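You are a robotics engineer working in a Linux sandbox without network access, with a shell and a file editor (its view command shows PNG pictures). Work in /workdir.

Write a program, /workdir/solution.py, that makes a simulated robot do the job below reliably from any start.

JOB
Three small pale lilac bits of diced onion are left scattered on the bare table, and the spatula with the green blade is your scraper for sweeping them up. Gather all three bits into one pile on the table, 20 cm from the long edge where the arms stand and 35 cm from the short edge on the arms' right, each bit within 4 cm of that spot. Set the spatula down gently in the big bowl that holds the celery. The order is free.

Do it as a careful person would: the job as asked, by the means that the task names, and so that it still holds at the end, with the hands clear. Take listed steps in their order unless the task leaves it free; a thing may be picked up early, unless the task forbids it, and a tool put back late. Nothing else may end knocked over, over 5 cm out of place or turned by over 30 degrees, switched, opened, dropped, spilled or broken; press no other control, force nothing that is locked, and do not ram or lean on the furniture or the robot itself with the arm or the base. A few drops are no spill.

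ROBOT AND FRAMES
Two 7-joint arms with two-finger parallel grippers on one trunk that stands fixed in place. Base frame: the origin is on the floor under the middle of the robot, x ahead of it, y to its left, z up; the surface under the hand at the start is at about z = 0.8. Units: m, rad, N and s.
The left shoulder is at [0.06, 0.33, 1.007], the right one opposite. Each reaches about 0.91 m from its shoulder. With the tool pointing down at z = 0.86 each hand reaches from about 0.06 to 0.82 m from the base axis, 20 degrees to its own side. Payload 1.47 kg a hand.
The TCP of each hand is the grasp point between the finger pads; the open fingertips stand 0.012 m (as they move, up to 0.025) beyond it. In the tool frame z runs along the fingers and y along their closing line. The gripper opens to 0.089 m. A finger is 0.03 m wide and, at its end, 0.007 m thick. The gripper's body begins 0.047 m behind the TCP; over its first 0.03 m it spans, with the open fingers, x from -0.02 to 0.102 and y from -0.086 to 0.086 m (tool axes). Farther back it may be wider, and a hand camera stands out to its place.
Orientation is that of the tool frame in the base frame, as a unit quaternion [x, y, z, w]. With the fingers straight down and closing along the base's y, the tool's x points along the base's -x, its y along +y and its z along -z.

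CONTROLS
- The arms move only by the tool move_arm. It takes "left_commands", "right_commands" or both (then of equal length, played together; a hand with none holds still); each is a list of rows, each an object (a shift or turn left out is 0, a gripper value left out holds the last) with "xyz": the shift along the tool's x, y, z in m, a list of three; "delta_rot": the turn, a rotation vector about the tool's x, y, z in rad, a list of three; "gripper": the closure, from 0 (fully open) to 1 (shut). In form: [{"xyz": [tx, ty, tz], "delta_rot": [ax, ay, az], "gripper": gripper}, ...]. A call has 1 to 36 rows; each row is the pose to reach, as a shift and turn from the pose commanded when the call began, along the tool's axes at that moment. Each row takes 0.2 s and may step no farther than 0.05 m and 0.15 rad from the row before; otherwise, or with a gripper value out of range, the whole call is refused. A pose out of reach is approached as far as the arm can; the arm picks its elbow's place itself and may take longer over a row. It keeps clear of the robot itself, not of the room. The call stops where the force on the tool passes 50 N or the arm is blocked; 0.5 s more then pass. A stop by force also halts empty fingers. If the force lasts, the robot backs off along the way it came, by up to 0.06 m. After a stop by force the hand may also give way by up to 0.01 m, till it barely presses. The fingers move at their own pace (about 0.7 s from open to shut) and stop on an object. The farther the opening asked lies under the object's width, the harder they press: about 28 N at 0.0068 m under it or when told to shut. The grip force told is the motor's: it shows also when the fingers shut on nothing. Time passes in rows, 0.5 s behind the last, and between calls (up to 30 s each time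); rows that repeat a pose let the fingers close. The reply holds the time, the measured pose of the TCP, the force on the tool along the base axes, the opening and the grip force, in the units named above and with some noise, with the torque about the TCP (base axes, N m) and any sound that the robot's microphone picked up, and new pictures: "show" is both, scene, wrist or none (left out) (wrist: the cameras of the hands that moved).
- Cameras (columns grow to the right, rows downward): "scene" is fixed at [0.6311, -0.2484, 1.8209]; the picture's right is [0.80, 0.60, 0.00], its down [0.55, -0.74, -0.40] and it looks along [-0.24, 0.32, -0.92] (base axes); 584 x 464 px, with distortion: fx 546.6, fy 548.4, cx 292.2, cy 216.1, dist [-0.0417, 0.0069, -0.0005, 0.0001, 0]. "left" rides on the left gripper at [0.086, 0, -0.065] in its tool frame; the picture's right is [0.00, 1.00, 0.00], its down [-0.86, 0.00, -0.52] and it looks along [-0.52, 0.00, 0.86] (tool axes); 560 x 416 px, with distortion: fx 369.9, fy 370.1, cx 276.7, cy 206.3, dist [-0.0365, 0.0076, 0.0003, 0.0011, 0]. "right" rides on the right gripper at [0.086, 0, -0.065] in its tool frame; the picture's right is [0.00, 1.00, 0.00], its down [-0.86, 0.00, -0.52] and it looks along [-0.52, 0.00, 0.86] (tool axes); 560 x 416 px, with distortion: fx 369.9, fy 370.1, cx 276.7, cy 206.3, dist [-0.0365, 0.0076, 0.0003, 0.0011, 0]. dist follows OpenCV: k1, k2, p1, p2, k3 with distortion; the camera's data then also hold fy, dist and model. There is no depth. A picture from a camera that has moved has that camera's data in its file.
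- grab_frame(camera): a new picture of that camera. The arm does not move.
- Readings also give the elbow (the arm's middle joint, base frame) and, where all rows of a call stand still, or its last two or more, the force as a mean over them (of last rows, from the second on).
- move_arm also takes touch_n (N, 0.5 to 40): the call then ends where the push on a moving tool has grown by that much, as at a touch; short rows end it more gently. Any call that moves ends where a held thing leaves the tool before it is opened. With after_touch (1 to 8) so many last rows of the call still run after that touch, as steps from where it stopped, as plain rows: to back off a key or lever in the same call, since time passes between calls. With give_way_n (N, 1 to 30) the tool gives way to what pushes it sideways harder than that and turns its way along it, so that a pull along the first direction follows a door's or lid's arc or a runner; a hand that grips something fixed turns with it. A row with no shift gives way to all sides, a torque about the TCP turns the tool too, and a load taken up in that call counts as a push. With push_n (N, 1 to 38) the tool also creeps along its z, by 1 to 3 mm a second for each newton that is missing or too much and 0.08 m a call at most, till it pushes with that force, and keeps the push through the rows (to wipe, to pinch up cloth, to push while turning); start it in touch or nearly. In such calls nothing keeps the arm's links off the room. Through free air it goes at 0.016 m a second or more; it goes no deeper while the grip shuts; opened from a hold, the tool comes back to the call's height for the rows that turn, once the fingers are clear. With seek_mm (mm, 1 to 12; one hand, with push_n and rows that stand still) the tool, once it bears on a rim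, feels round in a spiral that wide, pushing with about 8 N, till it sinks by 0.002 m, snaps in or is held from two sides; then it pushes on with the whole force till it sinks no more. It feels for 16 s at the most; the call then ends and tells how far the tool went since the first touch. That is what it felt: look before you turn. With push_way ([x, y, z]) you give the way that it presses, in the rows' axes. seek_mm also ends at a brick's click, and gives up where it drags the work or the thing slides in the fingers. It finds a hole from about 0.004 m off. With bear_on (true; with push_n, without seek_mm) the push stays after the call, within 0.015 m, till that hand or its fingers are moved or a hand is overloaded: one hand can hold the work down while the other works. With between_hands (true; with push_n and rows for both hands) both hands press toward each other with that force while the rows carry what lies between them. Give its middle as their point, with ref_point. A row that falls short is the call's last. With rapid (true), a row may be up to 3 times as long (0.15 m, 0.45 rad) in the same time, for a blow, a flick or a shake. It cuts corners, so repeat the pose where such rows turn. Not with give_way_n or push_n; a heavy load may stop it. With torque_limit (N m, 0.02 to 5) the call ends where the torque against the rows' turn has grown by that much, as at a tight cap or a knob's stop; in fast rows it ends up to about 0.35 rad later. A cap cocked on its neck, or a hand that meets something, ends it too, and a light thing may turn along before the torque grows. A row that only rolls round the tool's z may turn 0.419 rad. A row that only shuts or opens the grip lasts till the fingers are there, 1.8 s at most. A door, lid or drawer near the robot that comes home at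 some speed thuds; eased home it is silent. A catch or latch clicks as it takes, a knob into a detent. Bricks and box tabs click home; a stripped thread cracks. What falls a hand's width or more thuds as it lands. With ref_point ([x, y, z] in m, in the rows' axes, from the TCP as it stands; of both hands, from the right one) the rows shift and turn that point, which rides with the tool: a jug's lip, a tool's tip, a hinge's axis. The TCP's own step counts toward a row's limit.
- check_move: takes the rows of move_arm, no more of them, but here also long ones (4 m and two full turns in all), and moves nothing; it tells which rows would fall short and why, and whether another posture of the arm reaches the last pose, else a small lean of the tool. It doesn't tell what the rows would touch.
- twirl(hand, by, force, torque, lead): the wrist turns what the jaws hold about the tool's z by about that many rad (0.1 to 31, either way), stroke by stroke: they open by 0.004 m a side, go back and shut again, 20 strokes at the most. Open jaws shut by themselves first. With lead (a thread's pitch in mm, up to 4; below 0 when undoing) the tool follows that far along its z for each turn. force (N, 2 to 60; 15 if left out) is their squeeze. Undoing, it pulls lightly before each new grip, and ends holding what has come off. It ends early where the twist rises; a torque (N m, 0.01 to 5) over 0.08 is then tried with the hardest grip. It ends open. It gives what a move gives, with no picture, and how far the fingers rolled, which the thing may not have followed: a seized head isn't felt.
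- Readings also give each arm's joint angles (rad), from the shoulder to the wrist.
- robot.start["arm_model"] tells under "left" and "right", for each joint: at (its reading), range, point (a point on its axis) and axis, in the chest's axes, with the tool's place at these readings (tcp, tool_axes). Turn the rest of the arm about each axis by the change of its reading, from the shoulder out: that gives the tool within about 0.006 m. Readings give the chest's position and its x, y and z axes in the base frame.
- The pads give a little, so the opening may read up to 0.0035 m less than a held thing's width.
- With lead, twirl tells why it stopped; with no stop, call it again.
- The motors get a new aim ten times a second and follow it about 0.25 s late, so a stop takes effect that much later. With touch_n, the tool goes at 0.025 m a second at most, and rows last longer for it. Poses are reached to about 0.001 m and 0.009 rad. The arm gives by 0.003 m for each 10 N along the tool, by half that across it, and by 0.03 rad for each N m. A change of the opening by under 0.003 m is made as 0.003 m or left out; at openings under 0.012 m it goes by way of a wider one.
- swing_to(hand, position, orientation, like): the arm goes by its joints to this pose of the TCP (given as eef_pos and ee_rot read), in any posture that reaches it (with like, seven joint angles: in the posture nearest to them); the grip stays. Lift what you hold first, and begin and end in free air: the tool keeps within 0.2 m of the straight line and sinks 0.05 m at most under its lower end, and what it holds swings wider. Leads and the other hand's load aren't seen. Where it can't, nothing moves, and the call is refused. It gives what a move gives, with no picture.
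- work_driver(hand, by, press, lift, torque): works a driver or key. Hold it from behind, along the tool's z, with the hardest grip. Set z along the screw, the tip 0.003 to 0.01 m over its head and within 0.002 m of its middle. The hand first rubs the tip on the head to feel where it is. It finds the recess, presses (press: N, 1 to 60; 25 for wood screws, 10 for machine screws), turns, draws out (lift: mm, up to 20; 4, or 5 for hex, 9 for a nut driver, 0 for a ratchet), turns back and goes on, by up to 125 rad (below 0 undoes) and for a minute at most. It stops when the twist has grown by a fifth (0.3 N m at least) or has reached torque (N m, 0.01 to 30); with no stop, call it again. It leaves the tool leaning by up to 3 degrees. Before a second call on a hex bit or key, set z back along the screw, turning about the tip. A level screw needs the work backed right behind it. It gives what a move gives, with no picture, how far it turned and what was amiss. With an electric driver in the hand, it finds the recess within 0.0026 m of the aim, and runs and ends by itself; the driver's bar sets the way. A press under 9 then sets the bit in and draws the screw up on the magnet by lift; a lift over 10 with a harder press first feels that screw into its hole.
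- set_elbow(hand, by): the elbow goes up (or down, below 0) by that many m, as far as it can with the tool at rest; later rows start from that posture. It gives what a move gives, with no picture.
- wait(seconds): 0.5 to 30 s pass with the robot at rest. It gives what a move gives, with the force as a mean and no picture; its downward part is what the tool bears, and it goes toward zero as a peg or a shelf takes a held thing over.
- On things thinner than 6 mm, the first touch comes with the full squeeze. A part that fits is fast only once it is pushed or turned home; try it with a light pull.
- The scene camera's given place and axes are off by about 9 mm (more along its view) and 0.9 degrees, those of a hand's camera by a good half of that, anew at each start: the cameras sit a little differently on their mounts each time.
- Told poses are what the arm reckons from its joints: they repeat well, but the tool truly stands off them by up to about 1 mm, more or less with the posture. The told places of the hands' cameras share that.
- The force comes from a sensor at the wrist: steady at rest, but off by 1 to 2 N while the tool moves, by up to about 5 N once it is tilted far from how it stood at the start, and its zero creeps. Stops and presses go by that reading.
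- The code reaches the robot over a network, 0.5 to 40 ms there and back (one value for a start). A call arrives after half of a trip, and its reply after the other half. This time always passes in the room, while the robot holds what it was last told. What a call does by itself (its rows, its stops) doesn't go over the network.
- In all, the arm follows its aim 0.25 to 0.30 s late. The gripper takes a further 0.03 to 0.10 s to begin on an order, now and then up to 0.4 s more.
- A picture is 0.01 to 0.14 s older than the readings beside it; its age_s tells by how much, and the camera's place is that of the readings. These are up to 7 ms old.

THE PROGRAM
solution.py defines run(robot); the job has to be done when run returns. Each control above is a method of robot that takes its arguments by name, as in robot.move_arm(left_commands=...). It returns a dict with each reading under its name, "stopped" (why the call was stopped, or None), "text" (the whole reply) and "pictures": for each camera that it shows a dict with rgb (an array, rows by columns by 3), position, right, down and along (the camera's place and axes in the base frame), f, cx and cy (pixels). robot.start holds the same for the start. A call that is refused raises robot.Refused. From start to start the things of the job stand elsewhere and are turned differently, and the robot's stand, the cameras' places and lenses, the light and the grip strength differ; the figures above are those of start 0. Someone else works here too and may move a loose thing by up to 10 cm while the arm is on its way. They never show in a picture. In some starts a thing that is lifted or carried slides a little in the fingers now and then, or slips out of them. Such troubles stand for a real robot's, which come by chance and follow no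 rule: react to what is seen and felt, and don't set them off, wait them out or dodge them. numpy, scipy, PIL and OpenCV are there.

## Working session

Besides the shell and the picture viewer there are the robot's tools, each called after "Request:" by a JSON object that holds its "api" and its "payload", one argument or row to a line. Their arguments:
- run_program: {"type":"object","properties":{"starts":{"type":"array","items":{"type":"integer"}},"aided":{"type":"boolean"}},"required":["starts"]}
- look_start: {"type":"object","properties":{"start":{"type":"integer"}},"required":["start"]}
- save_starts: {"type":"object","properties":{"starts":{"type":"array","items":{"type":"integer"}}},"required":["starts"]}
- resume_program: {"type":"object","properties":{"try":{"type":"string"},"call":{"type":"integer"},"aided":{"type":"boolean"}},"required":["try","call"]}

Start 0 reads:
clock: 0.0
left_eef_pos: [0.3621, 0.1488, 1.1434]
left_ee_rot: [0.0, 1.0, 0.0, 0.0]
left_contact_force: [0.0, 0.0, 0.0]
left_wrist_torque: [0.0, 0.0, 0.0]
left_opening: 0.0887
left_grasp_force: 0.1
left_joint angles: [0.878, -0.405, -0.25, 1.915, -0.098, 1.62, -2.499]
left_elbow: [0.0261, 0.3912, 1.2959]
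right_eef_pos: [0.3509, -0.1739, 1.1176]
right_ee_rot: [0.0, 1.0, 0.0, 0.0]
right_contact_force: [0.0, 0.0, 0.0]
right_wrist_torque: [0.0, 0.0, 0.0]
right_opening: 0.0887
right_grasp_force: 0.0
right_joint angles: [1.08, -0.541, -0.41, 2.058, -0.208, 1.588, -2.423]
right_elbow: [0.0271, -0.437, 1.2829]
chest position: [-0.0001, 0.0, 1.0069]
chest axes: [[1.0, -0.0002, 0.0], [0.0002, 1.0, 0.0], [0.0, 0.0, 1.0]]
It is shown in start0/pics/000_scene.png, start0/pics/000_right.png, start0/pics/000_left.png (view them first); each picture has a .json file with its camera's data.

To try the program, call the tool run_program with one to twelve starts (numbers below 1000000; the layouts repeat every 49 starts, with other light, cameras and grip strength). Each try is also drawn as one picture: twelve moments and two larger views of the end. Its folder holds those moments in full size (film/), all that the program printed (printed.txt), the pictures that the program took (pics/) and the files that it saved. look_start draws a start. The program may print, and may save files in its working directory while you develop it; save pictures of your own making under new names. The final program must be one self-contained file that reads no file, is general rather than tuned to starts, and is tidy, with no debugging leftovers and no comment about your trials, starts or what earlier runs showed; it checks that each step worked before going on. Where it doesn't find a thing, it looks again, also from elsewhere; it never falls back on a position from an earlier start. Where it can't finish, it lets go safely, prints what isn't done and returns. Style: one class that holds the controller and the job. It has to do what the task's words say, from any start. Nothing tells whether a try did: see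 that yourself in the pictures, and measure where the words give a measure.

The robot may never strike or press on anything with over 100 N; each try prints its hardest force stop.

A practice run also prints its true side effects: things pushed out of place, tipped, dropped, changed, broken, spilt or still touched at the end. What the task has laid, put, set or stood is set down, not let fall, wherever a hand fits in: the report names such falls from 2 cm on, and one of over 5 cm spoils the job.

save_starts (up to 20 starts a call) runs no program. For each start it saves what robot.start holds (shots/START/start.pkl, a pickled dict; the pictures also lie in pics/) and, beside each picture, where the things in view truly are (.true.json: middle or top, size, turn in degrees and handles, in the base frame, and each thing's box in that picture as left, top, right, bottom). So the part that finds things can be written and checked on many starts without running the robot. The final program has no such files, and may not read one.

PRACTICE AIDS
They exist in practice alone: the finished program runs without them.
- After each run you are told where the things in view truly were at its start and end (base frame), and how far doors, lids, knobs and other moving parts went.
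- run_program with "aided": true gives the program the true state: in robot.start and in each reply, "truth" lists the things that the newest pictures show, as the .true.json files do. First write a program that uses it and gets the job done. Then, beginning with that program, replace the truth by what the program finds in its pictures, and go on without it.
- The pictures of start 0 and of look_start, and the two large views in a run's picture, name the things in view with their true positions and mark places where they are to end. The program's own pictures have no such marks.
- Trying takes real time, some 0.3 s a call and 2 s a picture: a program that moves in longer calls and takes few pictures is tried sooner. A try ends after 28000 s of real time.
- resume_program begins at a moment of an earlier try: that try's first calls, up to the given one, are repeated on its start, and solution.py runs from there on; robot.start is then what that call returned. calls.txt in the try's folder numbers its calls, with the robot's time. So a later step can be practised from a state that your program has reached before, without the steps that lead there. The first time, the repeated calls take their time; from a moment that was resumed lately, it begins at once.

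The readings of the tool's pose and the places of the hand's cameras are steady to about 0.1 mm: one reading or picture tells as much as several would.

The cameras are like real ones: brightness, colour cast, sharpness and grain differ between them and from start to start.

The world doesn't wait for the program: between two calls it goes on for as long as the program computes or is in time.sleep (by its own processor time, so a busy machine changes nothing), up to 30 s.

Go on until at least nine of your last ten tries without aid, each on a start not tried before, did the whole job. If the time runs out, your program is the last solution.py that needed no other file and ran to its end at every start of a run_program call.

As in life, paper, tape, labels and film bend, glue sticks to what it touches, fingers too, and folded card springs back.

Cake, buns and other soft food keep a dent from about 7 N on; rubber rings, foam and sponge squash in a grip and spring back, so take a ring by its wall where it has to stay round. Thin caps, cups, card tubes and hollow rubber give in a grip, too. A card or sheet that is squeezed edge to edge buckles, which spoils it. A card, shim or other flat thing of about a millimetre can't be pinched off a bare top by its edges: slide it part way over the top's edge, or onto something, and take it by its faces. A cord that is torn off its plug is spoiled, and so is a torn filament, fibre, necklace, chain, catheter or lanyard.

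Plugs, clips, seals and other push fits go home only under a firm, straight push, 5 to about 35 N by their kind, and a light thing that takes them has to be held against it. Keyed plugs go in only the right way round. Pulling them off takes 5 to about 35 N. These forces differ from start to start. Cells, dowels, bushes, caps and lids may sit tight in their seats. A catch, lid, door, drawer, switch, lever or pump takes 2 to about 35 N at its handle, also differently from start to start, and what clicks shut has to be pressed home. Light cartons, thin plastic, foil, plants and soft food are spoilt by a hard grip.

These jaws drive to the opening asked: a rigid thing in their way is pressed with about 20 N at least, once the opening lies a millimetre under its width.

View /workdir/start0/pics/000_scene.png

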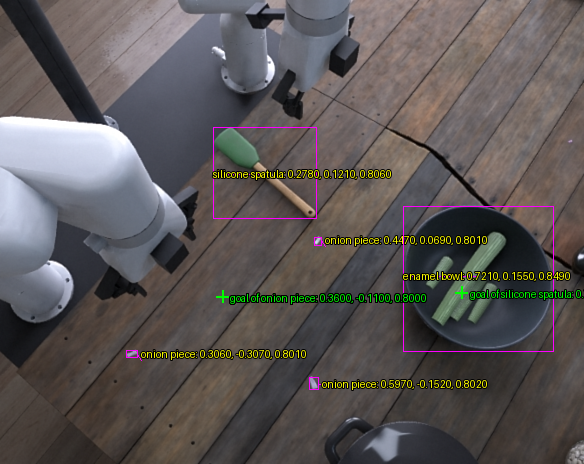

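View /workdir/start0/pics/000_right.png

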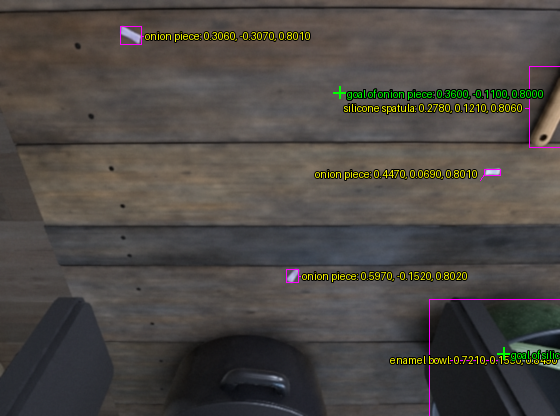

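View /workdir/start0/pics/000_left.png

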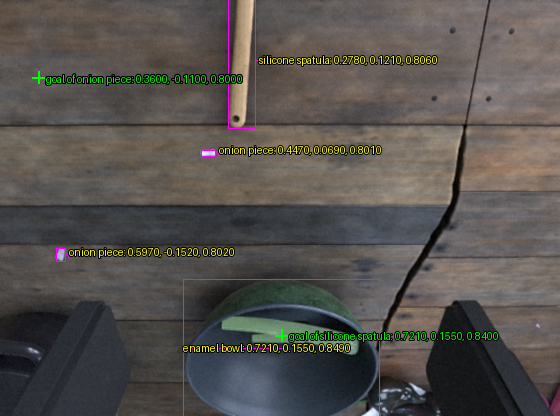

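```bash
cd /workdir; ls -laR . | head -50; cat start0/pics/*.json; nproc; free -g; python3 -V; pip list 2>/dev/null
```

```text
.:
total 16
drwxr-xr-x  4 agent agent 4096 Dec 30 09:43 .
drwxr-xr-x 22 root  root  4096 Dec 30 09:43 ..
drwxr-xr-x  2 agent agent 4096 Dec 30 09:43 pics
drwxr-xr-x  3 agent agent 4096 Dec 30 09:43 start0

./pics:
total 8
drwxr-xr-x 2 agent agent 4096 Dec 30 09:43 .
drwxr-xr-x 4 agent agent 4096 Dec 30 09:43 ..

./start0:
total 12
drwxr-xr-x 3 agent agent 4096 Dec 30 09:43 .
drwxr-xr-x 4 agent agent 4096 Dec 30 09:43 ..
drwxr-xr-x 2 agent agent 4096 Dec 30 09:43 pics

./start0/pics:
total 944
drwxr-xr-x 2 agent agent   4096 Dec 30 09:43 .
drwxr-xr-x 3 agent agent   4096 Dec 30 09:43 ..
-rw-r--r-- 1 agent agent    269 Jan  1  1970 000_left.json
-rw-r--r-- 1 agent agent 326317 Jan  1  1970 000_left.png
-rw-r--r-- 1 agent agent    272 Jan  1  1970 000_right.json
-rw-r--r-- 1 agent agent 249508 Jan  1  1970 000_right.png
-rw-r--r-- 1 agent agent    277 Jan  1  1970 000_scene.json
-rw-r--r-- 1 agent agent 367585 Jan  1  1970 000_scene.png
{"position": [0.2767, 0.1482, 1.208], "right": [0.0009, 1.0, 0.001], "down": [0.856, -0.0014, 0.5169], "along": [0.5169, 0.0004, -0.856], "f": 369.9, "cx": 276.7, "cy": 206.3, "fy": 370.1, "dist": [-0.0365, 0.0076, 0.0003, 0.0011, 0], "model": "radial", "age_s": 0.038}{"position": [0.2648, -0.1735, 1.1831], "right": [0.0011, 1.0, 0.0006], "down": [0.8559, -0.0012, 0.5171], "along": [0.5171, -0.0, -0.8559], "f": 369.9, "cx": 276.7, "cy": 206.3, "fy": 370.1, "dist": [-0.0365, 0.0076, 0.0003, 0.0011, 0], "model": "radial", "age_s": 0.042}{"position": [0.6311, -0.2484, 1.8209], "right": [0.8011, 0.5985, 0.0], "down": [0.5492, -0.7352, -0.3972], "along": [-0.2377, 0.3182, -0.9177], "f": 546.6, "cx": 292.2, "cy": 216.1,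 "fy": 548.4, "dist": [-0.0417, 0.0069, -0.0005, 0.0001, 0], "model": "radial", "age_s": 0.092}2
               total        used        free      shared  buff/cache   available
Mem:               3           0           3           0           0           3
Swap:              0           0           0
Python 3.13.15
```

Request:
{"api": "save_starts", "payload": {
  "starts": [0,1,2,3,4,5,6,7,8,9,10,11,12,13,14,15,16,17,18,19]
}}

```text
shots/0: start.pkl, pics/000_scene.true.json, pics/000_right.true.json, pics/000_left.true.json
shots/1: start.pkl, pics/000_scene.true.json, pics/000_right.true.json, pics/000_left.true.json
shots/2: start.pkl, pics/000_scene.true.json, pics/000_right.true.json, pics/000_left.true.json
shots/3: start.pkl, pics/000_scene.true.json, pics/000_right.true.json, pics/000_left.true.json
shots/4: start.pkl, pics/000_scene.true.json, pics/000_right.true.json, pics/000_left.true.json
shots/5: start.pkl, pics/000_scene.true.json, pics/000_right.true.json, pics/000_left.true.json
shots/6: start.pkl, pics/000_scene.true.json, pics/000_right.true.json, pics/000_left.true.json
shots/7: start.pkl, pics/000_scene.true.json, pics/000_right.true.json, pics/000_left.true.json
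shots/8: start.pkl, pics/000_scene.true.json, pics/000_right.true.json, pics/000_left.true.json
shots/9: start.pkl, pics/000_scene.true.json, pics/000_right.true.json, pics/000_left.true.json
shots/10: start.pkl, pics/000_scene.true.json, pics/000_right.true.json, pics/000_left.true.json
shots/11: start.pkl, pics/000_scene.true.json, pics/000_right.true.json, pics/000_left.true.json
shots/12: start.pkl, pics/000_scene.true.json, pics/000_right.true.json, pics/000_left.true.json
shots/13: start.pkl, pics/000_scene.true.json, pics/000_right.true.json, pics/000_left.true.json
shots/14: start.pkl, pics/000_scene.true.json, pics/000_right.true.json, pics/000_left.true.json
shots/15: start.pkl, pics/000_scene.true.json, pics/000_right.true.json, pics/000_left.true.json
shots/16: start.pkl, pics/000_scene.true.json, pics/000_right.true.json, pics/000_left.true.json
shots/17: start.pkl, pics/000_scene.true.json, pics/000_right.true.json, pics/000_left.true.json
shots/18: start.pkl, pics/000_scene.true.json, pics/000_right.true.json, pics/000_left.true.json
shots/19: start.pkl, pics/000_scene.true.json, pics/000_right.true.json, pics/000_left.true.json
```

Request:
{"api": "look_start", "payload": {
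  "start": 1
}}

```text
clock: 0.0
left_eef_pos: [0.3752, 0.1113, 1.1587]
left_ee_rot: [0.0, 1.0, 0.0, 0.0]
left_contact_force: [0.0, 0.0, 0.0]
left_wrist_torque: [0.0, 0.0, 0.0]
left_opening: 0.0888
left_grasp_force: 0.0
left_joint angles: [0.855, -0.279, -0.199, 1.77, -0.054, 1.646, -2.482]
left_elbow: [0.047, 0.3599, 1.3031]
right_eef_pos: [0.3654, -0.2838, 1.1388]
right_ee_rot: [0.0, 1.0, 0.0, 0.0]
right_contact_force: [0.0, 0.0, 0.0]
right_wrist_torque: [0.0, 0.0, 0.0]
right_opening: 0.0888
right_grasp_force: 0.0
right_joint angles: [1.323, -0.81, -0.656, 2.004, -0.471, 1.805, -2.424]
right_elbow: [0.0461, -0.5158, 1.2391]
chest position: [0.0002, 0.0, 1.0071]
chest axes: [[1.0, -0.0002, 0.0], [0.0002, 1.0, 0.0], [0.0, 0.0, 1.0]]
pictures: runs/002_start1/pics/000_scene.png, runs/002_start1/pics/000_right.png, runs/002_start1/pics/000_left.png
```

Request:
{"api": "save_starts", "payload": {
  "starts": [20,21,22,23,24,25,26,27,28,29,30,31,32,33,34,35,36,37,38,39]
}}

```text
shots/20: start.pkl, pics/000_scene.true.json, pics/000_right.true.json, pics/000_left.true.json
shots/21: start.pkl, pics/000_scene.true.json, pics/000_right.true.json, pics/000_left.true.json
shots/22: start.pkl, pics/000_scene.true.json, pics/000_right.true.json, pics/000_left.true.json
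shots/23: start.pkl, pics/000_scene.true.json, pics/000_right.true.json, pics/000_left.true.json
shots/24: start.pkl, pics/000_scene.true.json, pics/000_right.true.json, pics/000_left.true.json
shots/25: start.pkl, pics/000_scene.true.json, pics/000_right.true.json, pics/000_left.true.json
shots/26: start.pkl, pics/000_scene.true.json, pics/000_right.true.json, pics/000_left.true.json
shots/27: start.pkl, pics/000_scene.true.json, pics/000_right.true.json, pics/000_left.true.json
shots/28: start.pkl, pics/000_scene.true.json, pics/000_right.true.json, pics/000_left.true.json
shots/29: start.pkl, pics/000_scene.true.json, pics/000_right.true.json, pics/000_left.true.json
shots/30: start.pkl, pics/000_scene.true.json, pics/000_right.true.json, pics/000_left.true.json
shots/31: start.pkl, pics/000_scene.true.json, pics/000_right.true.json, pics/000_left.true.json
shots/32: start.pkl, pics/000_scene.true.json, pics/000_right.true.json, pics/000_left.true.json
shots/33: start.pkl, pics/000_scene.true.json, pics/000_right.true.json, pics/000_left.true.json
shots/34: start.pkl, pics/000_scene.true.json, pics/000_right.true.json, pics/000_left.true.json
shots/35: start.pkl, pics/000_scene.true.json, pics/000_right.true.json, pics/000_left.true.json
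shots/36: start.pkl, pics/000_scene.true.json, pics/000_right.true.json, pics/000_left.true.json
shots/37: start.pkl, pics/000_scene.true.json, pics/000_right.true.json, pics/000_left.true.json
shots/38: start.pkl, pics/000_scene.true.json, pics/000_right.true.json, pics/000_left.true.json
shots/39: start.pkl, pics/000_scene.true.json, pics/000_right.true.json, pics/000_left.true.json
```

```bash
cd /workdir; ls -R shots/1; cat shots/0/pics/*.true.json; python3 -c "
import pickle
d=pickle.load(open('shots/0/start.pkl','rb'))
for k,v in d.items():
    if k=='pictures':
        for c,p in v.items(): print(c,{a:(b if a!='rgb' else b.shape) for a,b in p.items()})
    else: print(k,v)
"
```

```text
shots/1:
pics
start.pkl

shots/1/pics:
000_left.json
000_left.png
000_left.true.json
000_right.json
000_right.png
000_right.true.json
000_scene.json
000_scene.png
000_scene.true.json
{"time_s": 0.0, "things": [{"name": "silicone spatula", "centre": [0.278, 0.121, 0.806], "size": [0.266, 0.054, 0.013], "yaw": 173.0, "tilt": 0, "foot_top_z": [0.8, 0.813], "handles": [[0.327, 0.115, 0.807]], "box": [228, -9, 255, 128]}, {"name": "onion piece", "centre": [0.447, 0.069, 0.801], "size": [0.017, 0.011, 0.003], "yaw": -105.0, "tilt": 0, "foot_top_z": [0.8, 0.803], "box": [201, 150, 215, 156]}, {"name": "plank table", "top": [0.72, 0.46, 0.8], "size": [1.78, 1.06], "yaw": -90.0}, {"name": "onion piece", "centre": [0.306, -0.307, 0.801], "size": [0.019, 0.014, 0.003], "yaw": 81.0, "tilt": 0, "foot_top_z": [0.8, 0.803]}, {"name": "onion piece", "centre": [0.597, -0.152, 0.802], "size": [0.023, 0.017, 0.004], "yaw": -179.0, "tilt": 0, "foot_top_z": [0.8, 0.804], "box": [56, 248, 65, 261]}, {"name": "enamel bowl", "centre": [0.721, 0.155, 0.849], "size": [0.254, 0.254, 0.099], "yaw": -90.0, "tilt":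 0, "foot_top_z": [0.8, 0.899], "box": [183, 279, 379, 421]}]}{"time_s": 0.0, "things": [{"name": "silicone spatula", "centre": [0.278, 0.121, 0.806], "size": [0.266, 0.054, 0.013], "yaw": 173.0, "tilt": 0, "foot_top_z": [0.8, 0.813], "handles": [[0.327, 0.115, 0.807]], "box": [529, 66, 566, 147]}, {"name": "onion piece", "centre": [0.447, 0.069, 0.801], "size": [0.017, 0.011, 0.003], "yaw": -105.0, "tilt": 0, "foot_top_z": [0.8, 0.803], "box": [484, 169, 500, 175]}, {"name": "plank table", "top": [0.72, 0.46, 0.8], "size": [1.78, 1.06], "yaw": -90.0}, {"name": "onion piece", "centre": [0.306, -0.307, 0.801], "size": [0.019, 0.014, 0.003], "yaw": 81.0, "tilt": 0, "foot_top_z": [0.8, 0.803], "box": [120, 26, 141, 44]}, {"name": "onion piece", "centre": [0.597, -0.152, 0.802], "size": [0.023, 0.017, 0.004], "yaw": -179.0, "tilt": 0, "foot_top_z": [0.8, 0.804], "box": [286, 269, 298, 282]}, {"name": "enamel bowl", "centre": [0.721, 0.155, 0.849], "size": [0.254, 0.254, 0.099], "yaw": -90.0, "tilt": 0, "foot_top_z": [0.8, 0.899], "box": [429, 299, 566, 421]}]}{"time_s": 0.0, "things": [{"name": "silicone spatula", "centre": [0.278, 0.121, 0.806], "size": [0.266, 0.054, 0.013], "yaw": 173.0, "tilt": 0, "foot_top_z": [0.8, 0.813], "handles": [[0.327, 0.115, 0.807]], "box": [213, 127, 316, 218]}, {"name": "onion piece", "centre": [0.447, 0.069, 0.801], "size": [0.017, 0.011, 0.003], "yaw": -105.0, "tilt": 0, "foot_top_z": [0.8, 0.803], "box": [314, 237, 321, 245]}, {"name": "plank table", "top": [0.72, 0.46, 0.8], "size": [1.78, 1.06], "yaw": -90.0}, {"name": "onion piece", "centre": [0.306, -0.307, 0.801], "size": [0.019, 0.014, 0.003], "yaw": 81.0, "tilt": 0, "foot_top_z": [0.8, 0.803], "box": [126, 350, 137, 357]}, {"name": "onion piece", "centre": [0.597, -0.152, 0.802], "size":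 [0.023, 0.017, 0.004], "yaw": -179.0, "tilt": 0, "foot_top_z": [0.8, 0.804], "box": [309, 377, 318, 389]}, {"name": "enamel bowl", "centre": [0.721, 0.155, 0.849], "size": [0.254, 0.254, 0.099], "yaw": -90.0, "tilt": 0, "foot_top_z": [0.8, 0.899], "box": [403, 206, 553, 351]}]}stopped None
text clock: 0.0
left_eef_pos: [0.3621, 0.1488, 1.1434]
left_ee_rot: [0.0, 1.0, 0.0, 0.0]
left_contact_force: [0.0, 0.0, 0.0]
left_wrist_torque: [0.0, 0.0, 0.0]
left_opening: 0.0887
left_grasp_force: 0.1
left_joint angles: [0.878, -0.405, -0.25, 1.915, -0.098, 1.62, -2.499]
left_elbow: [0.0261, 0.3912, 1.2959]
right_eef_pos: [0.3509, -0.1739, 1.1176]
right_ee_rot: [0.0, 1.0, 0.0, 0.0]
right_contact_force: [0.0, 0.0, 0.0]
right_wrist_torque: [0.0, 0.0, 0.0]
right_opening: 0.0887
right_grasp_force: 0.0
right_joint angles: [1.08, -0.541, -0.41, 2.058, -0.208, 1.588, -2.423]
right_elbow: [0.0271, -0.437, 1.2829]
chest position: [-0.0001, 0.0, 1.0069]
chest axes: [[1.0, -0.0002, 0.0], [0.0002, 1.0, 0.0], [0.0, 0.0, 1.0]]
clock 0.0
left_eef_pos [0.3621, 0.1488, 1.1434]
left_ee_rot [0.0, 1.0, 0.0, 0.0]
left_contact_force [0.0, 0.0, 0.0]
left_wrist_torque [0.0, 0.0, 0.0]
left_opening 0.0887
left_grasp_force 0.1
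left_joint angles [0.878, -0.405, -0.25, 1.915, -0.098, 1.62, -2.499]
left_elbow [0.0261, 0.3912, 1.2959]
right_eef_pos [0.3509, -0.1739, 1.1176]
right_ee_rot [0.0, 1.0, 0.0, 0.0]
right_contact_force [0.0, 0.0, 0.0]
right_wrist_torque [0.0, 0.0, 0.0]
right_opening 0.0887
right_grasp_force 0.0
right_joint angles [1.08, -0.541, -0.41, 2.058, -0.208, 1.588, -2.423]
right_elbow [0.0271, -0.437, 1.2829]
chest position [-0.0001, 0.0, 1.0069]
chest axes [[1.0, -0.0002, 0.0], [0.0002, 1.0, 0.0], [0.0, 0.0, 1.0]]
scene {'position': array([ 0.6311, -0.2484,  1.8209]), 'right': array([0.8011, 0.5985, 0.    ]), 'down': array([ 0.5492, -0.7352, -0.3972]), 'along': array([-0.2377,  0.3182, -0.9177]), 'f': 546.6, 'cx': 292.2, 'cy': 216.1, 'fy': 548.4, 'dist': array([-0.0417,  0.0069, -0.0005,  0.0001,  0.    ]), 'model': 'radial', 'age_s': 0.092, 'rgb': (464, 584, 3)}
right {'position': array([ 0.2648, -0.1735,  1.1831]), 'right': array([1.1e-03, 1.0e+00, 6.0e-04]), 'down': array([ 0.8559, -0.0012,  0.5171]), 'along': array([ 0.5171, -0.    , -0.8559]), 'f': 369.9, 'cx': 276.7, 'cy': 206.3, 'fy': 370.1, 'dist': array([-0.0365,  0.0076,  0.0003,  0.0011,  0.    ]), 'model': 'radial', 'age_s': 0.042, 'rgb': (416, 560, 3)}
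left {'position': array([0.2767, 0.1482, 1.208 ]), 'right': array([9.e-04, 1.e+00, 1.e-03]), 'down': array([ 0.856 , -0.0014,  0.5169]), 'along': array([ 5.169e-01,  4.000e-04, -8.560e-01]), 'f': 369.9, 'cx': 276.7, 'cy': 206.3, 'fy': 370.1, 'dist': array([-0.0365,  0.0076,  0.0003,  0.0011,  0.    ]), 'model': 'radial', 'age_s': 0.038, 'rgb': (416, 560, 3)}
arm_model {'left': {'at': [0.87703, -0.40422, -0.24906, 1.9141, -0.09687, 1.62054, -2.49896], 'range': [[-3.05433, 3.05433], [-2.02458, 2.05949], [-3.05433, 3.05433], [-0.05236, 3.15905], [-3.05433, 3.05433], [-1.65806, 3.10669], [-3.05433, 3.05433]], 'point': [[0.06, 0.33, 0.0], [0.06, 0.33, 0.0], [-0.0137, 0.4186, 0.2694], [0.0262, 0.3909, 0.2894], [0.3015, 0.1942, 0.3834], [0.3015, 0.1942, 0.3834], [0.3623, 0.1487, 0.2864]], 'axis': [[0.0, 0.0, -1.0], [0.7689, 0.6394, 0.0], [0.2515, -0.3024, -0.9194], [0.6003, 0.7939, -0.0969], [-0.7996, 0.5985, -0.0495], [0.5993, 0.8005, -0.0003], [0.0004, 0.0001, 1.0]], 'slides': [False, False, False, False, False, False, False], 'tcp': [0.3622, 0.1487, 0.1366], 'tool_axes': [[-1.0, 0.0, 0.0004], [0.0, 1.0, -0.0001], [-0.0004, -0.0001, -1.0]]}, 'right': {'at': [1.08088, -0.54175, -0.41085, 2.05757, -0.20787, 1.58842, -2.42164], 'range': [[-3.05433, 3.05433], [-2.02458, 2.05949], [-3.05433, 3.05433], [-0.05236, 3.15905], [-3.05433, 3.05433], [-1.65806, 3.10669], [-3.05433, 3.05433]], 'point': [[0.06, -0.33, 0.0], [0.06, -0.33, 0.0], [-0.0111, -0.4633, 0.251], [0.0268, -0.4368, 0.2759], [0.2938, -0.2239, 0.3575], [0.2938, -0.2239, 0.3575], [0.3509, -0.1738, 0.2605]], 'axis': [[0.0, 0.0, 1.0], [-0.8824, 0.4705, 0.0], [-0.2427, -0.455, 0.8568], [-0.6479, 0.7334, 0.206], [0.7517, 0.6593, 0.017], [-0.6594, 0.7518, -0.0003], [-0.0002, -0.0006, -1.0]], 'slides': [False, False, False, False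, False, False, False], 'tcp': [0.3509, -0.1739, 0.1107], 'tool_axes': [[-1.0, 0.0, 0.0002], [0.0, 1.0, -0.0006], [-0.0002, -0.0006, -1.0]]}}
```

View /workdir/runs/002_start1/pics/000_scene.png

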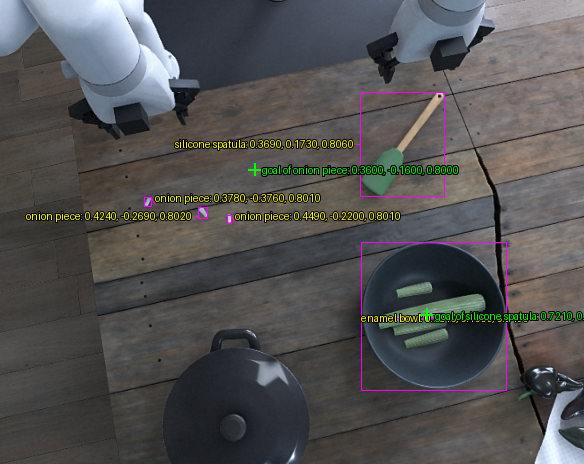

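Request:
{"api": "save_starts", "payload": {
  "starts": [40,41,42,43,44,45,46,47,48]
}}

```text
shots/40: start.pkl, pics/000_scene.true.json, pics/000_right.true.json, pics/000_left.true.json
shots/41: start.pkl, pics/000_scene.true.json, pics/000_right.true.json, pics/000_left.true.json
shots/42: start.pkl, pics/000_scene.true.json, pics/000_right.true.json, pics/000_left.true.json
shots/43: start.pkl, pics/000_scene.true.json, pics/000_right.true.json, pics/000_left.true.json
shots/44: start.pkl, pics/000_scene.true.json, pics/000_right.true.json, pics/000_left.true.json
shots/45: start.pkl, pics/000_scene.true.json, pics/000_right.true.json, pics/000_left.true.json
shots/46: start.pkl, pics/000_scene.true.json, pics/000_right.true.json, pics/000_left.true.json
shots/47: start.pkl, pics/000_scene.true.json, pics/000_right.true.json, pics/000_left.true.json
shots/48: start.pkl, pics/000_scene.true.json, pics/000_right.true.json, pics/000_left.true.json
```

```bash
cd /workdir; mkdir -p dev; cat > dev/common.py <<'E'
import json,pickle,glob,numpy as np
def load(s):
    d=pickle.load(open(f'/workdir/shots/{s}/start.pkl','rb'))
    th={}
    for c in ('scene','left','right'):
        for t in json.load(open(f'/workdir/shots/{s}/pics/000_{c}.true.json'))['things']:
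            key=(t['name'],tuple(t.get('centre',t.get('top'))))
            th[key]=t
    return d,list(th.values())
E
cd dev; python3 -c "
from common import *
for s in range(49):
    try: d,th=load(s)
    except Exception as e: print(s,e); continue
    o=f'{s:2d} '
    for t in sorted(th,key=lambda t:t['name']):
        n=t['name']
        if 'table' in n: o+=f' T{t[\"top\"]}{t[\"size\"]} {t[\"yaw\"]}'
        elif 'onion' in n: o+=f' o({t[\"centre\"][0]:.2f},{t[\"centre\"][1]:.2f})'
        elif 'spat' in n: o+=f' S{t[\"centre\"]}{t[\"size\"]} {t[\"yaw\"]}'
        else: o+=f' {n[:6]}{t[\"centre\"]}{t[\"size\"][1:]}'
    print(o)
"
```

```text
 0  enamel[0.721, 0.155, 0.849][0.254, 0.099] o(0.45,0.07) o(0.31,-0.31) o(0.60,-0.15) T[0.72, 0.46, 0.8][1.78, 1.06] -90.0 S[0.278, 0.121, 0.806][0.266, 0.054, 0.013] 173.0
 1  enamel[0.721, 0.105, 0.849][0.254, 0.099] o(0.45,-0.22) o(0.38,-0.38) o(0.42,-0.27) T[0.72, 0.41, 0.8][1.78, 1.06] -90.0 S[0.369, 0.173, 0.806][0.266, 0.054, 0.013] -50.0
 2  enamel[0.721, 0.155, 0.849][0.254, 0.099] o(0.35,0.11) o(0.55,-0.16) o(0.49,-0.24) S[0.268, 0.31, 0.806][0.266, 0.054, 0.013] 14.0
 3  celery[0.67, 0.155, 0.808][0.022, 0.008] enamel[0.721, 0.155, 0.849][0.254, 0.099] o(0.38,0.09) o(0.52,-0.33) o(0.30,-0.05) T[0.72, 0.46, 0.8][1.78, 1.06] -90.0 S[0.489, 0.392, 0.806][0.266, 0.054, 0.013] -78.0
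 4  enamel[0.721, 0.155, 0.849][0.254, 0.099] o(0.48,0.01) o(0.54,-0.09) o(0.45,-0.06) T[0.72, 0.46, 0.8][1.78, 1.06] -90.0 S[0.37, 0.279, 0.806][0.266, 0.054, 0.013] -26.0
 5  celery[0.67, 0.155, 0.808][0.022, 0.008] enamel[0.721, 0.155, 0.849][0.254, 0.099] o(0.25,0.07) o(0.56,-0.15) o(0.70,-0.03) T[0.72, 0.46, 0.8][1.78, 1.06] -90.0 S[0.371, 0.129, 0.806][0.266, 0.054, 0.013] 89.0
 6  enamel[0.721, 0.206, 0.849][0.254, 0.099] o(0.25,0.26) o(0.22,-0.10) o(0.63,0.03) S[0.433, 0.168, 0.806][0.266, 0.054, 0.013] -94.0
 7  enamel[0.721, 0.205, 0.849][0.254, 0.099] o(0.55,-0.10) o(0.39,0.04) T[0.72, 0.51, 0.8][1.78, 1.06] -90.0 S[0.526, 0.485, 0.806][0.266, 0.054, 0.013] 81.0
 8  enamel[0.721, 0.155, 0.849][0.254, 0.099] o(0.25,0.12) o(0.60,-0.20) T[0.72, 0.46, 0.8][1.78, 1.06] -90.0 S[0.451, 0.273, 0.806][0.266, 0.054, 0.013] 123.0
 9  enamel[0.771, 0.105, 0.849][0.254, 0.099] o(0.48,-0.24) o(0.45,-0.33) o(0.49,-0.02) T[0.77, 0.41, 0.8][1.78, 1.06] -90.0 S[0.462, 0.351, 0.806][0.266, 0.054, 0.013] 9.0
10  enamel[0.771, 0.155, 0.849][0.254, 0.099] o(0.40,0.27) o(0.26,-0.23) o(0.59,0.02) T[0.77, 0.46, 0.8][1.78, 1.06] -90.0 S[0.527, 0.429, 0.806][0.266, 0.054, 0.013] 104.0
11  enamel[0.771, 0.155, 0.849][0.254, 0.099] o(0.56,0.05) o(0.25,-0.15) o(0.33,-0.11) S[0.345, 0.37, 0.806][0.266, 0.054, 0.013] -173.0
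12  enamel[0.721, 0.155, 0.849][0.254, 0.099] o(0.49,0.04) o(0.51,-0.36) o(0.48,-0.25) T[0.72, 0.46, 0.8][1.78, 1.06] -90.0 S[0.32, 0.35, 0.806][0.266, 0.054, 0.013] -70.0
13  enamel[0.721, 0.155, 0.849][0.254, 0.099] o(0.59,-0.28) o(0.36,-0.02) T[0.72, 0.46, 0.8][1.78, 1.06] -90.0 S[0.518, 0.147, 0.806][0.266, 0.054, 0.013] -90.0
14  enamel[0.771, 0.155, 0.849][0.254, 0.099] o(0.58,0.02) o(0.36,-0.27) o(0.52,0.00) T[0.77, 0.46, 0.8][1.78, 1.06] -90.0 S[0.431, 0.05, 0.806][0.266, 0.054, 0.013] -93.0
15  enamel[0.771, 0.205, 0.849][0.254, 0.099] o(0.39,0.20) o(0.32,-0.29) o(0.59,-0.22) T[0.77, 0.51, 0.8][1.78, 1.06] -90.0 S[0.335, 0.349, 0.806][0.266, 0.054, 0.013] -94.0
16  enamel[0.771, 0.155, 0.849][0.254, 0.099] o(0.60,0.09) T[0.77, 0.46, 0.8][1.78, 1.06] -90.0 S[0.354, 0.385, 0.806][0.266, 0.054, 0.013] -158.0
17  enamel[0.771, 0.205, 0.849][0.254, 0.099] o(0.41,0.19) o(0.24,-0.27) o(0.47,-0.14) S[0.496, 0.082, 0.806][0.266, 0.054, 0.013] -143.0
18  enamel[0.721, 0.105, 0.849][0.254, 0.099] o(0.41,0.19) o(0.47,-0.27) S[0.384, 0.344, 0.806][0.266, 0.054, 0.013] -23.0
19  enamel[0.721, 0.105, 0.849][0.254, 0.099] o(0.50,-0.21) o(0.43,-0.46) o(0.56,-0.36) S[0.41, 0.363, 0.806][0.266, 0.054, 0.013] 42.0
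20  enamel[0.721, 0.155, 0.849][0.254, 0.099] o(0.20,-0.18) o(0.38,-0.27) o(0.43,-0.18) T[0.72, 0.46, 0.8][1.78, 1.06] -90.0 S[0.244, 0.297, 0.806][0.266, 0.054, 0.013] -129.0
21  enamel[0.721, 0.205, 0.849][0.254, 0.099] o(0.33,0.21) o(0.52,-0.32) o(0.48,-0.26) T[0.72, 0.51, 0.8][1.78, 1.06] -90.0 S[0.384, 0.062, 0.806][0.266, 0.054, 0.013] 116.0
22  enamel[0.771, 0.155, 0.849][0.254, 0.099] o(0.51,-0.07) o(0.39,-0.32) o(0.66,-0.14) T[0.77, 0.46, 0.8][1.78, 1.06] -90.0 S[0.419, 0.095, 0.806][0.266, 0.054, 0.013] -148.0
23  enamel[0.721, 0.155, 0.849][0.254, 0.099] o(0.38,0.07) o(0.44,-0.26) o(0.35,-0.23) T[0.72, 0.46, 0.8][1.78, 1.06] -90.0 S[0.468, 0.418, 0.806][0.266, 0.054, 0.013] 3.0
24  enamel[0.721, 0.106, 0.849][0.254, 0.099] o(0.33,0.13) o(0.44,-0.09) o(0.62,-0.07) T[0.72, 0.41, 0.8][1.78, 1.06] -90.0 S[0.352, 0.374, 0.806][0.266, 0.054, 0.013] -7.0
25  enamel[0.771, 0.155, 0.849][0.254, 0.099] o(0.54,-0.12) o(0.45,-0.28) o(0.65,-0.30) T[0.77, 0.46, 0.8][1.78, 1.06] -90.0 S[0.476, 0.206, 0.806][0.266, 0.054, 0.013] 25.0
26  celery[0.67, 0.105, 0.808][0.022, 0.008] enamel[0.721, 0.105, 0.849][0.254, 0.099] o(0.27,-0.48) o(0.32,-0.03) T[0.72, 0.41, 0.8][1.78, 1.06] -90.0 S[0.401, 0.233, 0.806][0.266, 0.054, 0.013] 25.0
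27  enamel[0.771, 0.205, 0.849][0.254, 0.099] o(0.47,0.02) o(0.58,-0.05) o(0.61,-0.01) T[0.77, 0.51, 0.8][1.78, 1.06] -90.0 S[0.471, 0.303, 0.806][0.266, 0.054, 0.013] 144.0
28  enamel[0.721, 0.155, 0.849][0.254, 0.099] o(0.30,0.16) o(0.38,-0.41) o(0.47,-0.17) S[0.419, 0.122, 0.806][0.266, 0.054, 0.013] 64.0
29  enamel[0.721, 0.155, 0.849][0.254, 0.099] o(0.29,0.11) o(0.21,-0.31) o(0.53,-0.23) T[0.72, 0.46, 0.8][1.78, 1.06] -90.0 S[0.246, 0.302, 0.806][0.266, 0.054, 0.013] 119.0
30  enamel[0.721, 0.155, 0.849][0.254, 0.099] o(0.49,-0.05) o(0.56,-0.32) o(0.54,-0.02) T[0.72, 0.46, 0.8][1.78, 1.06] -90.0 S[0.449, 0.265, 0.806][0.266, 0.054, 0.013] -143.0
31  enamel[0.771, 0.105, 0.849][0.254, 0.099] o(0.25,-0.31) o(0.52,0.04) T[0.77, 0.41, 0.8][1.78, 1.06] -90.0 S[0.533, 0.302, 0.806][0.266, 0.054, 0.013] -179.0
32  enamel[0.721, 0.205, 0.849][0.254, 0.099] o(0.52,0.02) o(0.47,-0.20) o(0.55,0.03) T[0.72, 0.51, 0.8][1.78, 1.06] -90.0 S[0.29, 0.213, 0.806][0.266, 0.054, 0.013] 89.0
33  enamel[0.721, 0.205, 0.849][0.254, 0.099] o(0.55,-0.19) o(0.59,0.01) T[0.72, 0.51, 0.8][1.78, 1.06] -90.0 S[0.319, 0.114, 0.806][0.266, 0.054, 0.013] 62.0
34  enamel[0.721, 0.105, 0.849][0.254, 0.099] o(0.45,-0.31) o(0.38,-0.04) T[0.72, 0.41, 0.8][1.78, 1.06] -90.0 S[0.485, 0.237, 0.806][0.266, 0.054, 0.013] -69.0
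35  enamel[0.821, 0.055, 0.849][0.254, 0.099] o(0.42,0.03) o(0.30,-0.41) o(0.50,-0.09) T[0.82, 0.36, 0.8][1.78, 1.06] -90.0 S[0.622, 0.323, 0.806][0.266, 0.054, 0.013] -143.0
36  enamel[0.721, 0.105, 0.849][0.254, 0.099] o(0.31,-0.47) o(0.71,-0.07) T[0.72, 0.41, 0.8][1.78, 1.06] -90.0 S[0.41, 0.013, 0.806][0.266, 0.054, 0.013] 43.0
37  celery[0.67, 0.155, 0.808][0.022, 0.008] enamel[0.721, 0.155, 0.849][0.254, 0.099] o(0.38,-0.01) o(0.47,-0.26) o(0.37,-0.20) T[0.72, 0.46, 0.8][1.78, 1.06] -90.0 S[0.343, 0.207, 0.806][0.266, 0.054, 0.013] 62.0
38  enamel[0.771, 0.155, 0.849][0.254, 0.099] o(0.32,-0.16) o(0.40,-0.40) o(0.65,-0.15) T[0.77, 0.46, 0.8][1.78, 1.06] -90.0 S[0.552, 0.27, 0.806][0.266, 0.054, 0.013] -84.0
39  enamel[0.721, 0.205, 0.849][0.254, 0.099] o(0.58,0.01) T[0.72, 0.51, 0.8][1.78, 1.06] -90.0 S[0.286, 0.365, 0.806][0.266, 0.054, 0.013] 162.0
40  enamel[0.721, 0.155, 0.849][0.254, 0.099] o(0.55,0.01) o(0.35,-0.30) o(0.62,-0.12) T[0.72, 0.46, 0.8][1.78, 1.06] -90.0 S[0.373, 0.296, 0.806][0.266, 0.054, 0.013] -22.0
41  celery[0.67, 0.105, 0.808][0.022, 0.008] enamel[0.721, 0.105, 0.849][0.254, 0.099] o(0.37,0.07) o(0.34,-0.43) o(0.58,-0.05) T[0.72, 0.41, 0.8][1.78, 1.06] -90.0 S[0.328, 0.253, 0.806][0.266, 0.054, 0.013] -146.0
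42  enamel[0.721, 0.105, 0.849][0.254, 0.099] o(0.25,-0.11) o(0.29,-0.33) o(0.37,-0.30) T[0.72, 0.41, 0.8][1.78, 1.06] -90.0 S[0.416, 0.334, 0.806][0.266, 0.054, 0.013] 156.0
43  enamel[0.721, 0.155, 0.849][0.254, 0.099] o(0.28,0.18) o(0.57,-0.16) o(0.44,-0.31) T[0.72, 0.46, 0.8][1.78, 1.06] -90.0 S[0.369, 0.278, 0.806][0.266, 0.054, 0.013] 175.0
44  enamel[0.721, 0.155, 0.849][0.254, 0.099] o(0.33,0.24) o(0.60,-0.31) o(0.44,-0.03) T[0.72, 0.46, 0.8][1.78, 1.06] -90.0 S[0.336, 0.165, 0.806][0.266, 0.054, 0.013] 179.0
45  enamel[0.771, 0.155, 0.849][0.254, 0.099] o(0.59,0.04) o(0.63,-0.13) o(0.48,-0.06) S[0.419, 0.238, 0.806][0.266, 0.054, 0.013] 167.0
46  enamel[0.771, 0.205, 0.849][0.254, 0.099] o(0.27,-0.10) o(0.35,-0.26) o(0.67,-0.24) T[0.77, 0.51, 0.8][1.78, 1.06] -90.0 S[0.298, 0.228, 0.806][0.266, 0.054, 0.013] 88.0
47  enamel[0.771, 0.155, 0.849][0.254, 0.099] o(0.50,0.01) o(0.53,-0.34) o(0.54,-0.04) T[0.77, 0.46, 0.8][1.78, 1.06] -90.0 S[0.295, 0.097, 0.806][0.266, 0.054, 0.013] 129.0
48  enamel[0.721, 0.105, 0.849][0.254, 0.099] o(0.27,-0.17) o(0.46,-0.19) o(0.48,-0.12) T[0.72, 0.41, 0.8][1.78, 1.06] -90.0 S[0.288, 0.085, 0.806][0.266, 0.054, 0.013] -150.0
```

```bash
cd /workdir/dev; cat > mont.py <<'E'
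from common import *
import cv2,sys
def mont(ims,cols):
    h,w=ims[0].shape[:2]
    ims=[cv2.resize(i,(w,h)) if i.shape[:2]!=(h,w) else i for i in ims]
    while len(ims)%cols: ims.append(np.zeros_like(ims[0]))
    return np.vstack([np.hstack(ims[i:i+cols]) for i in range(0,len(ims),cols)])
if __name__=='__main__':
    for k in range(0,48,12):
        ims=[]
        for s in range(k,k+12):
            d,th=load(s); im=d['pictures']['scene']['rgb'][:,:,::-1].copy()
            cv2.putText(im,str(s),(5,25),0,0.9,(0,255,255),2); ims.append(im)
        cv2.imwrite(f'm{k}.png',mont(ims,3))
E
python3 mont.py
```

```text
(no output)
```

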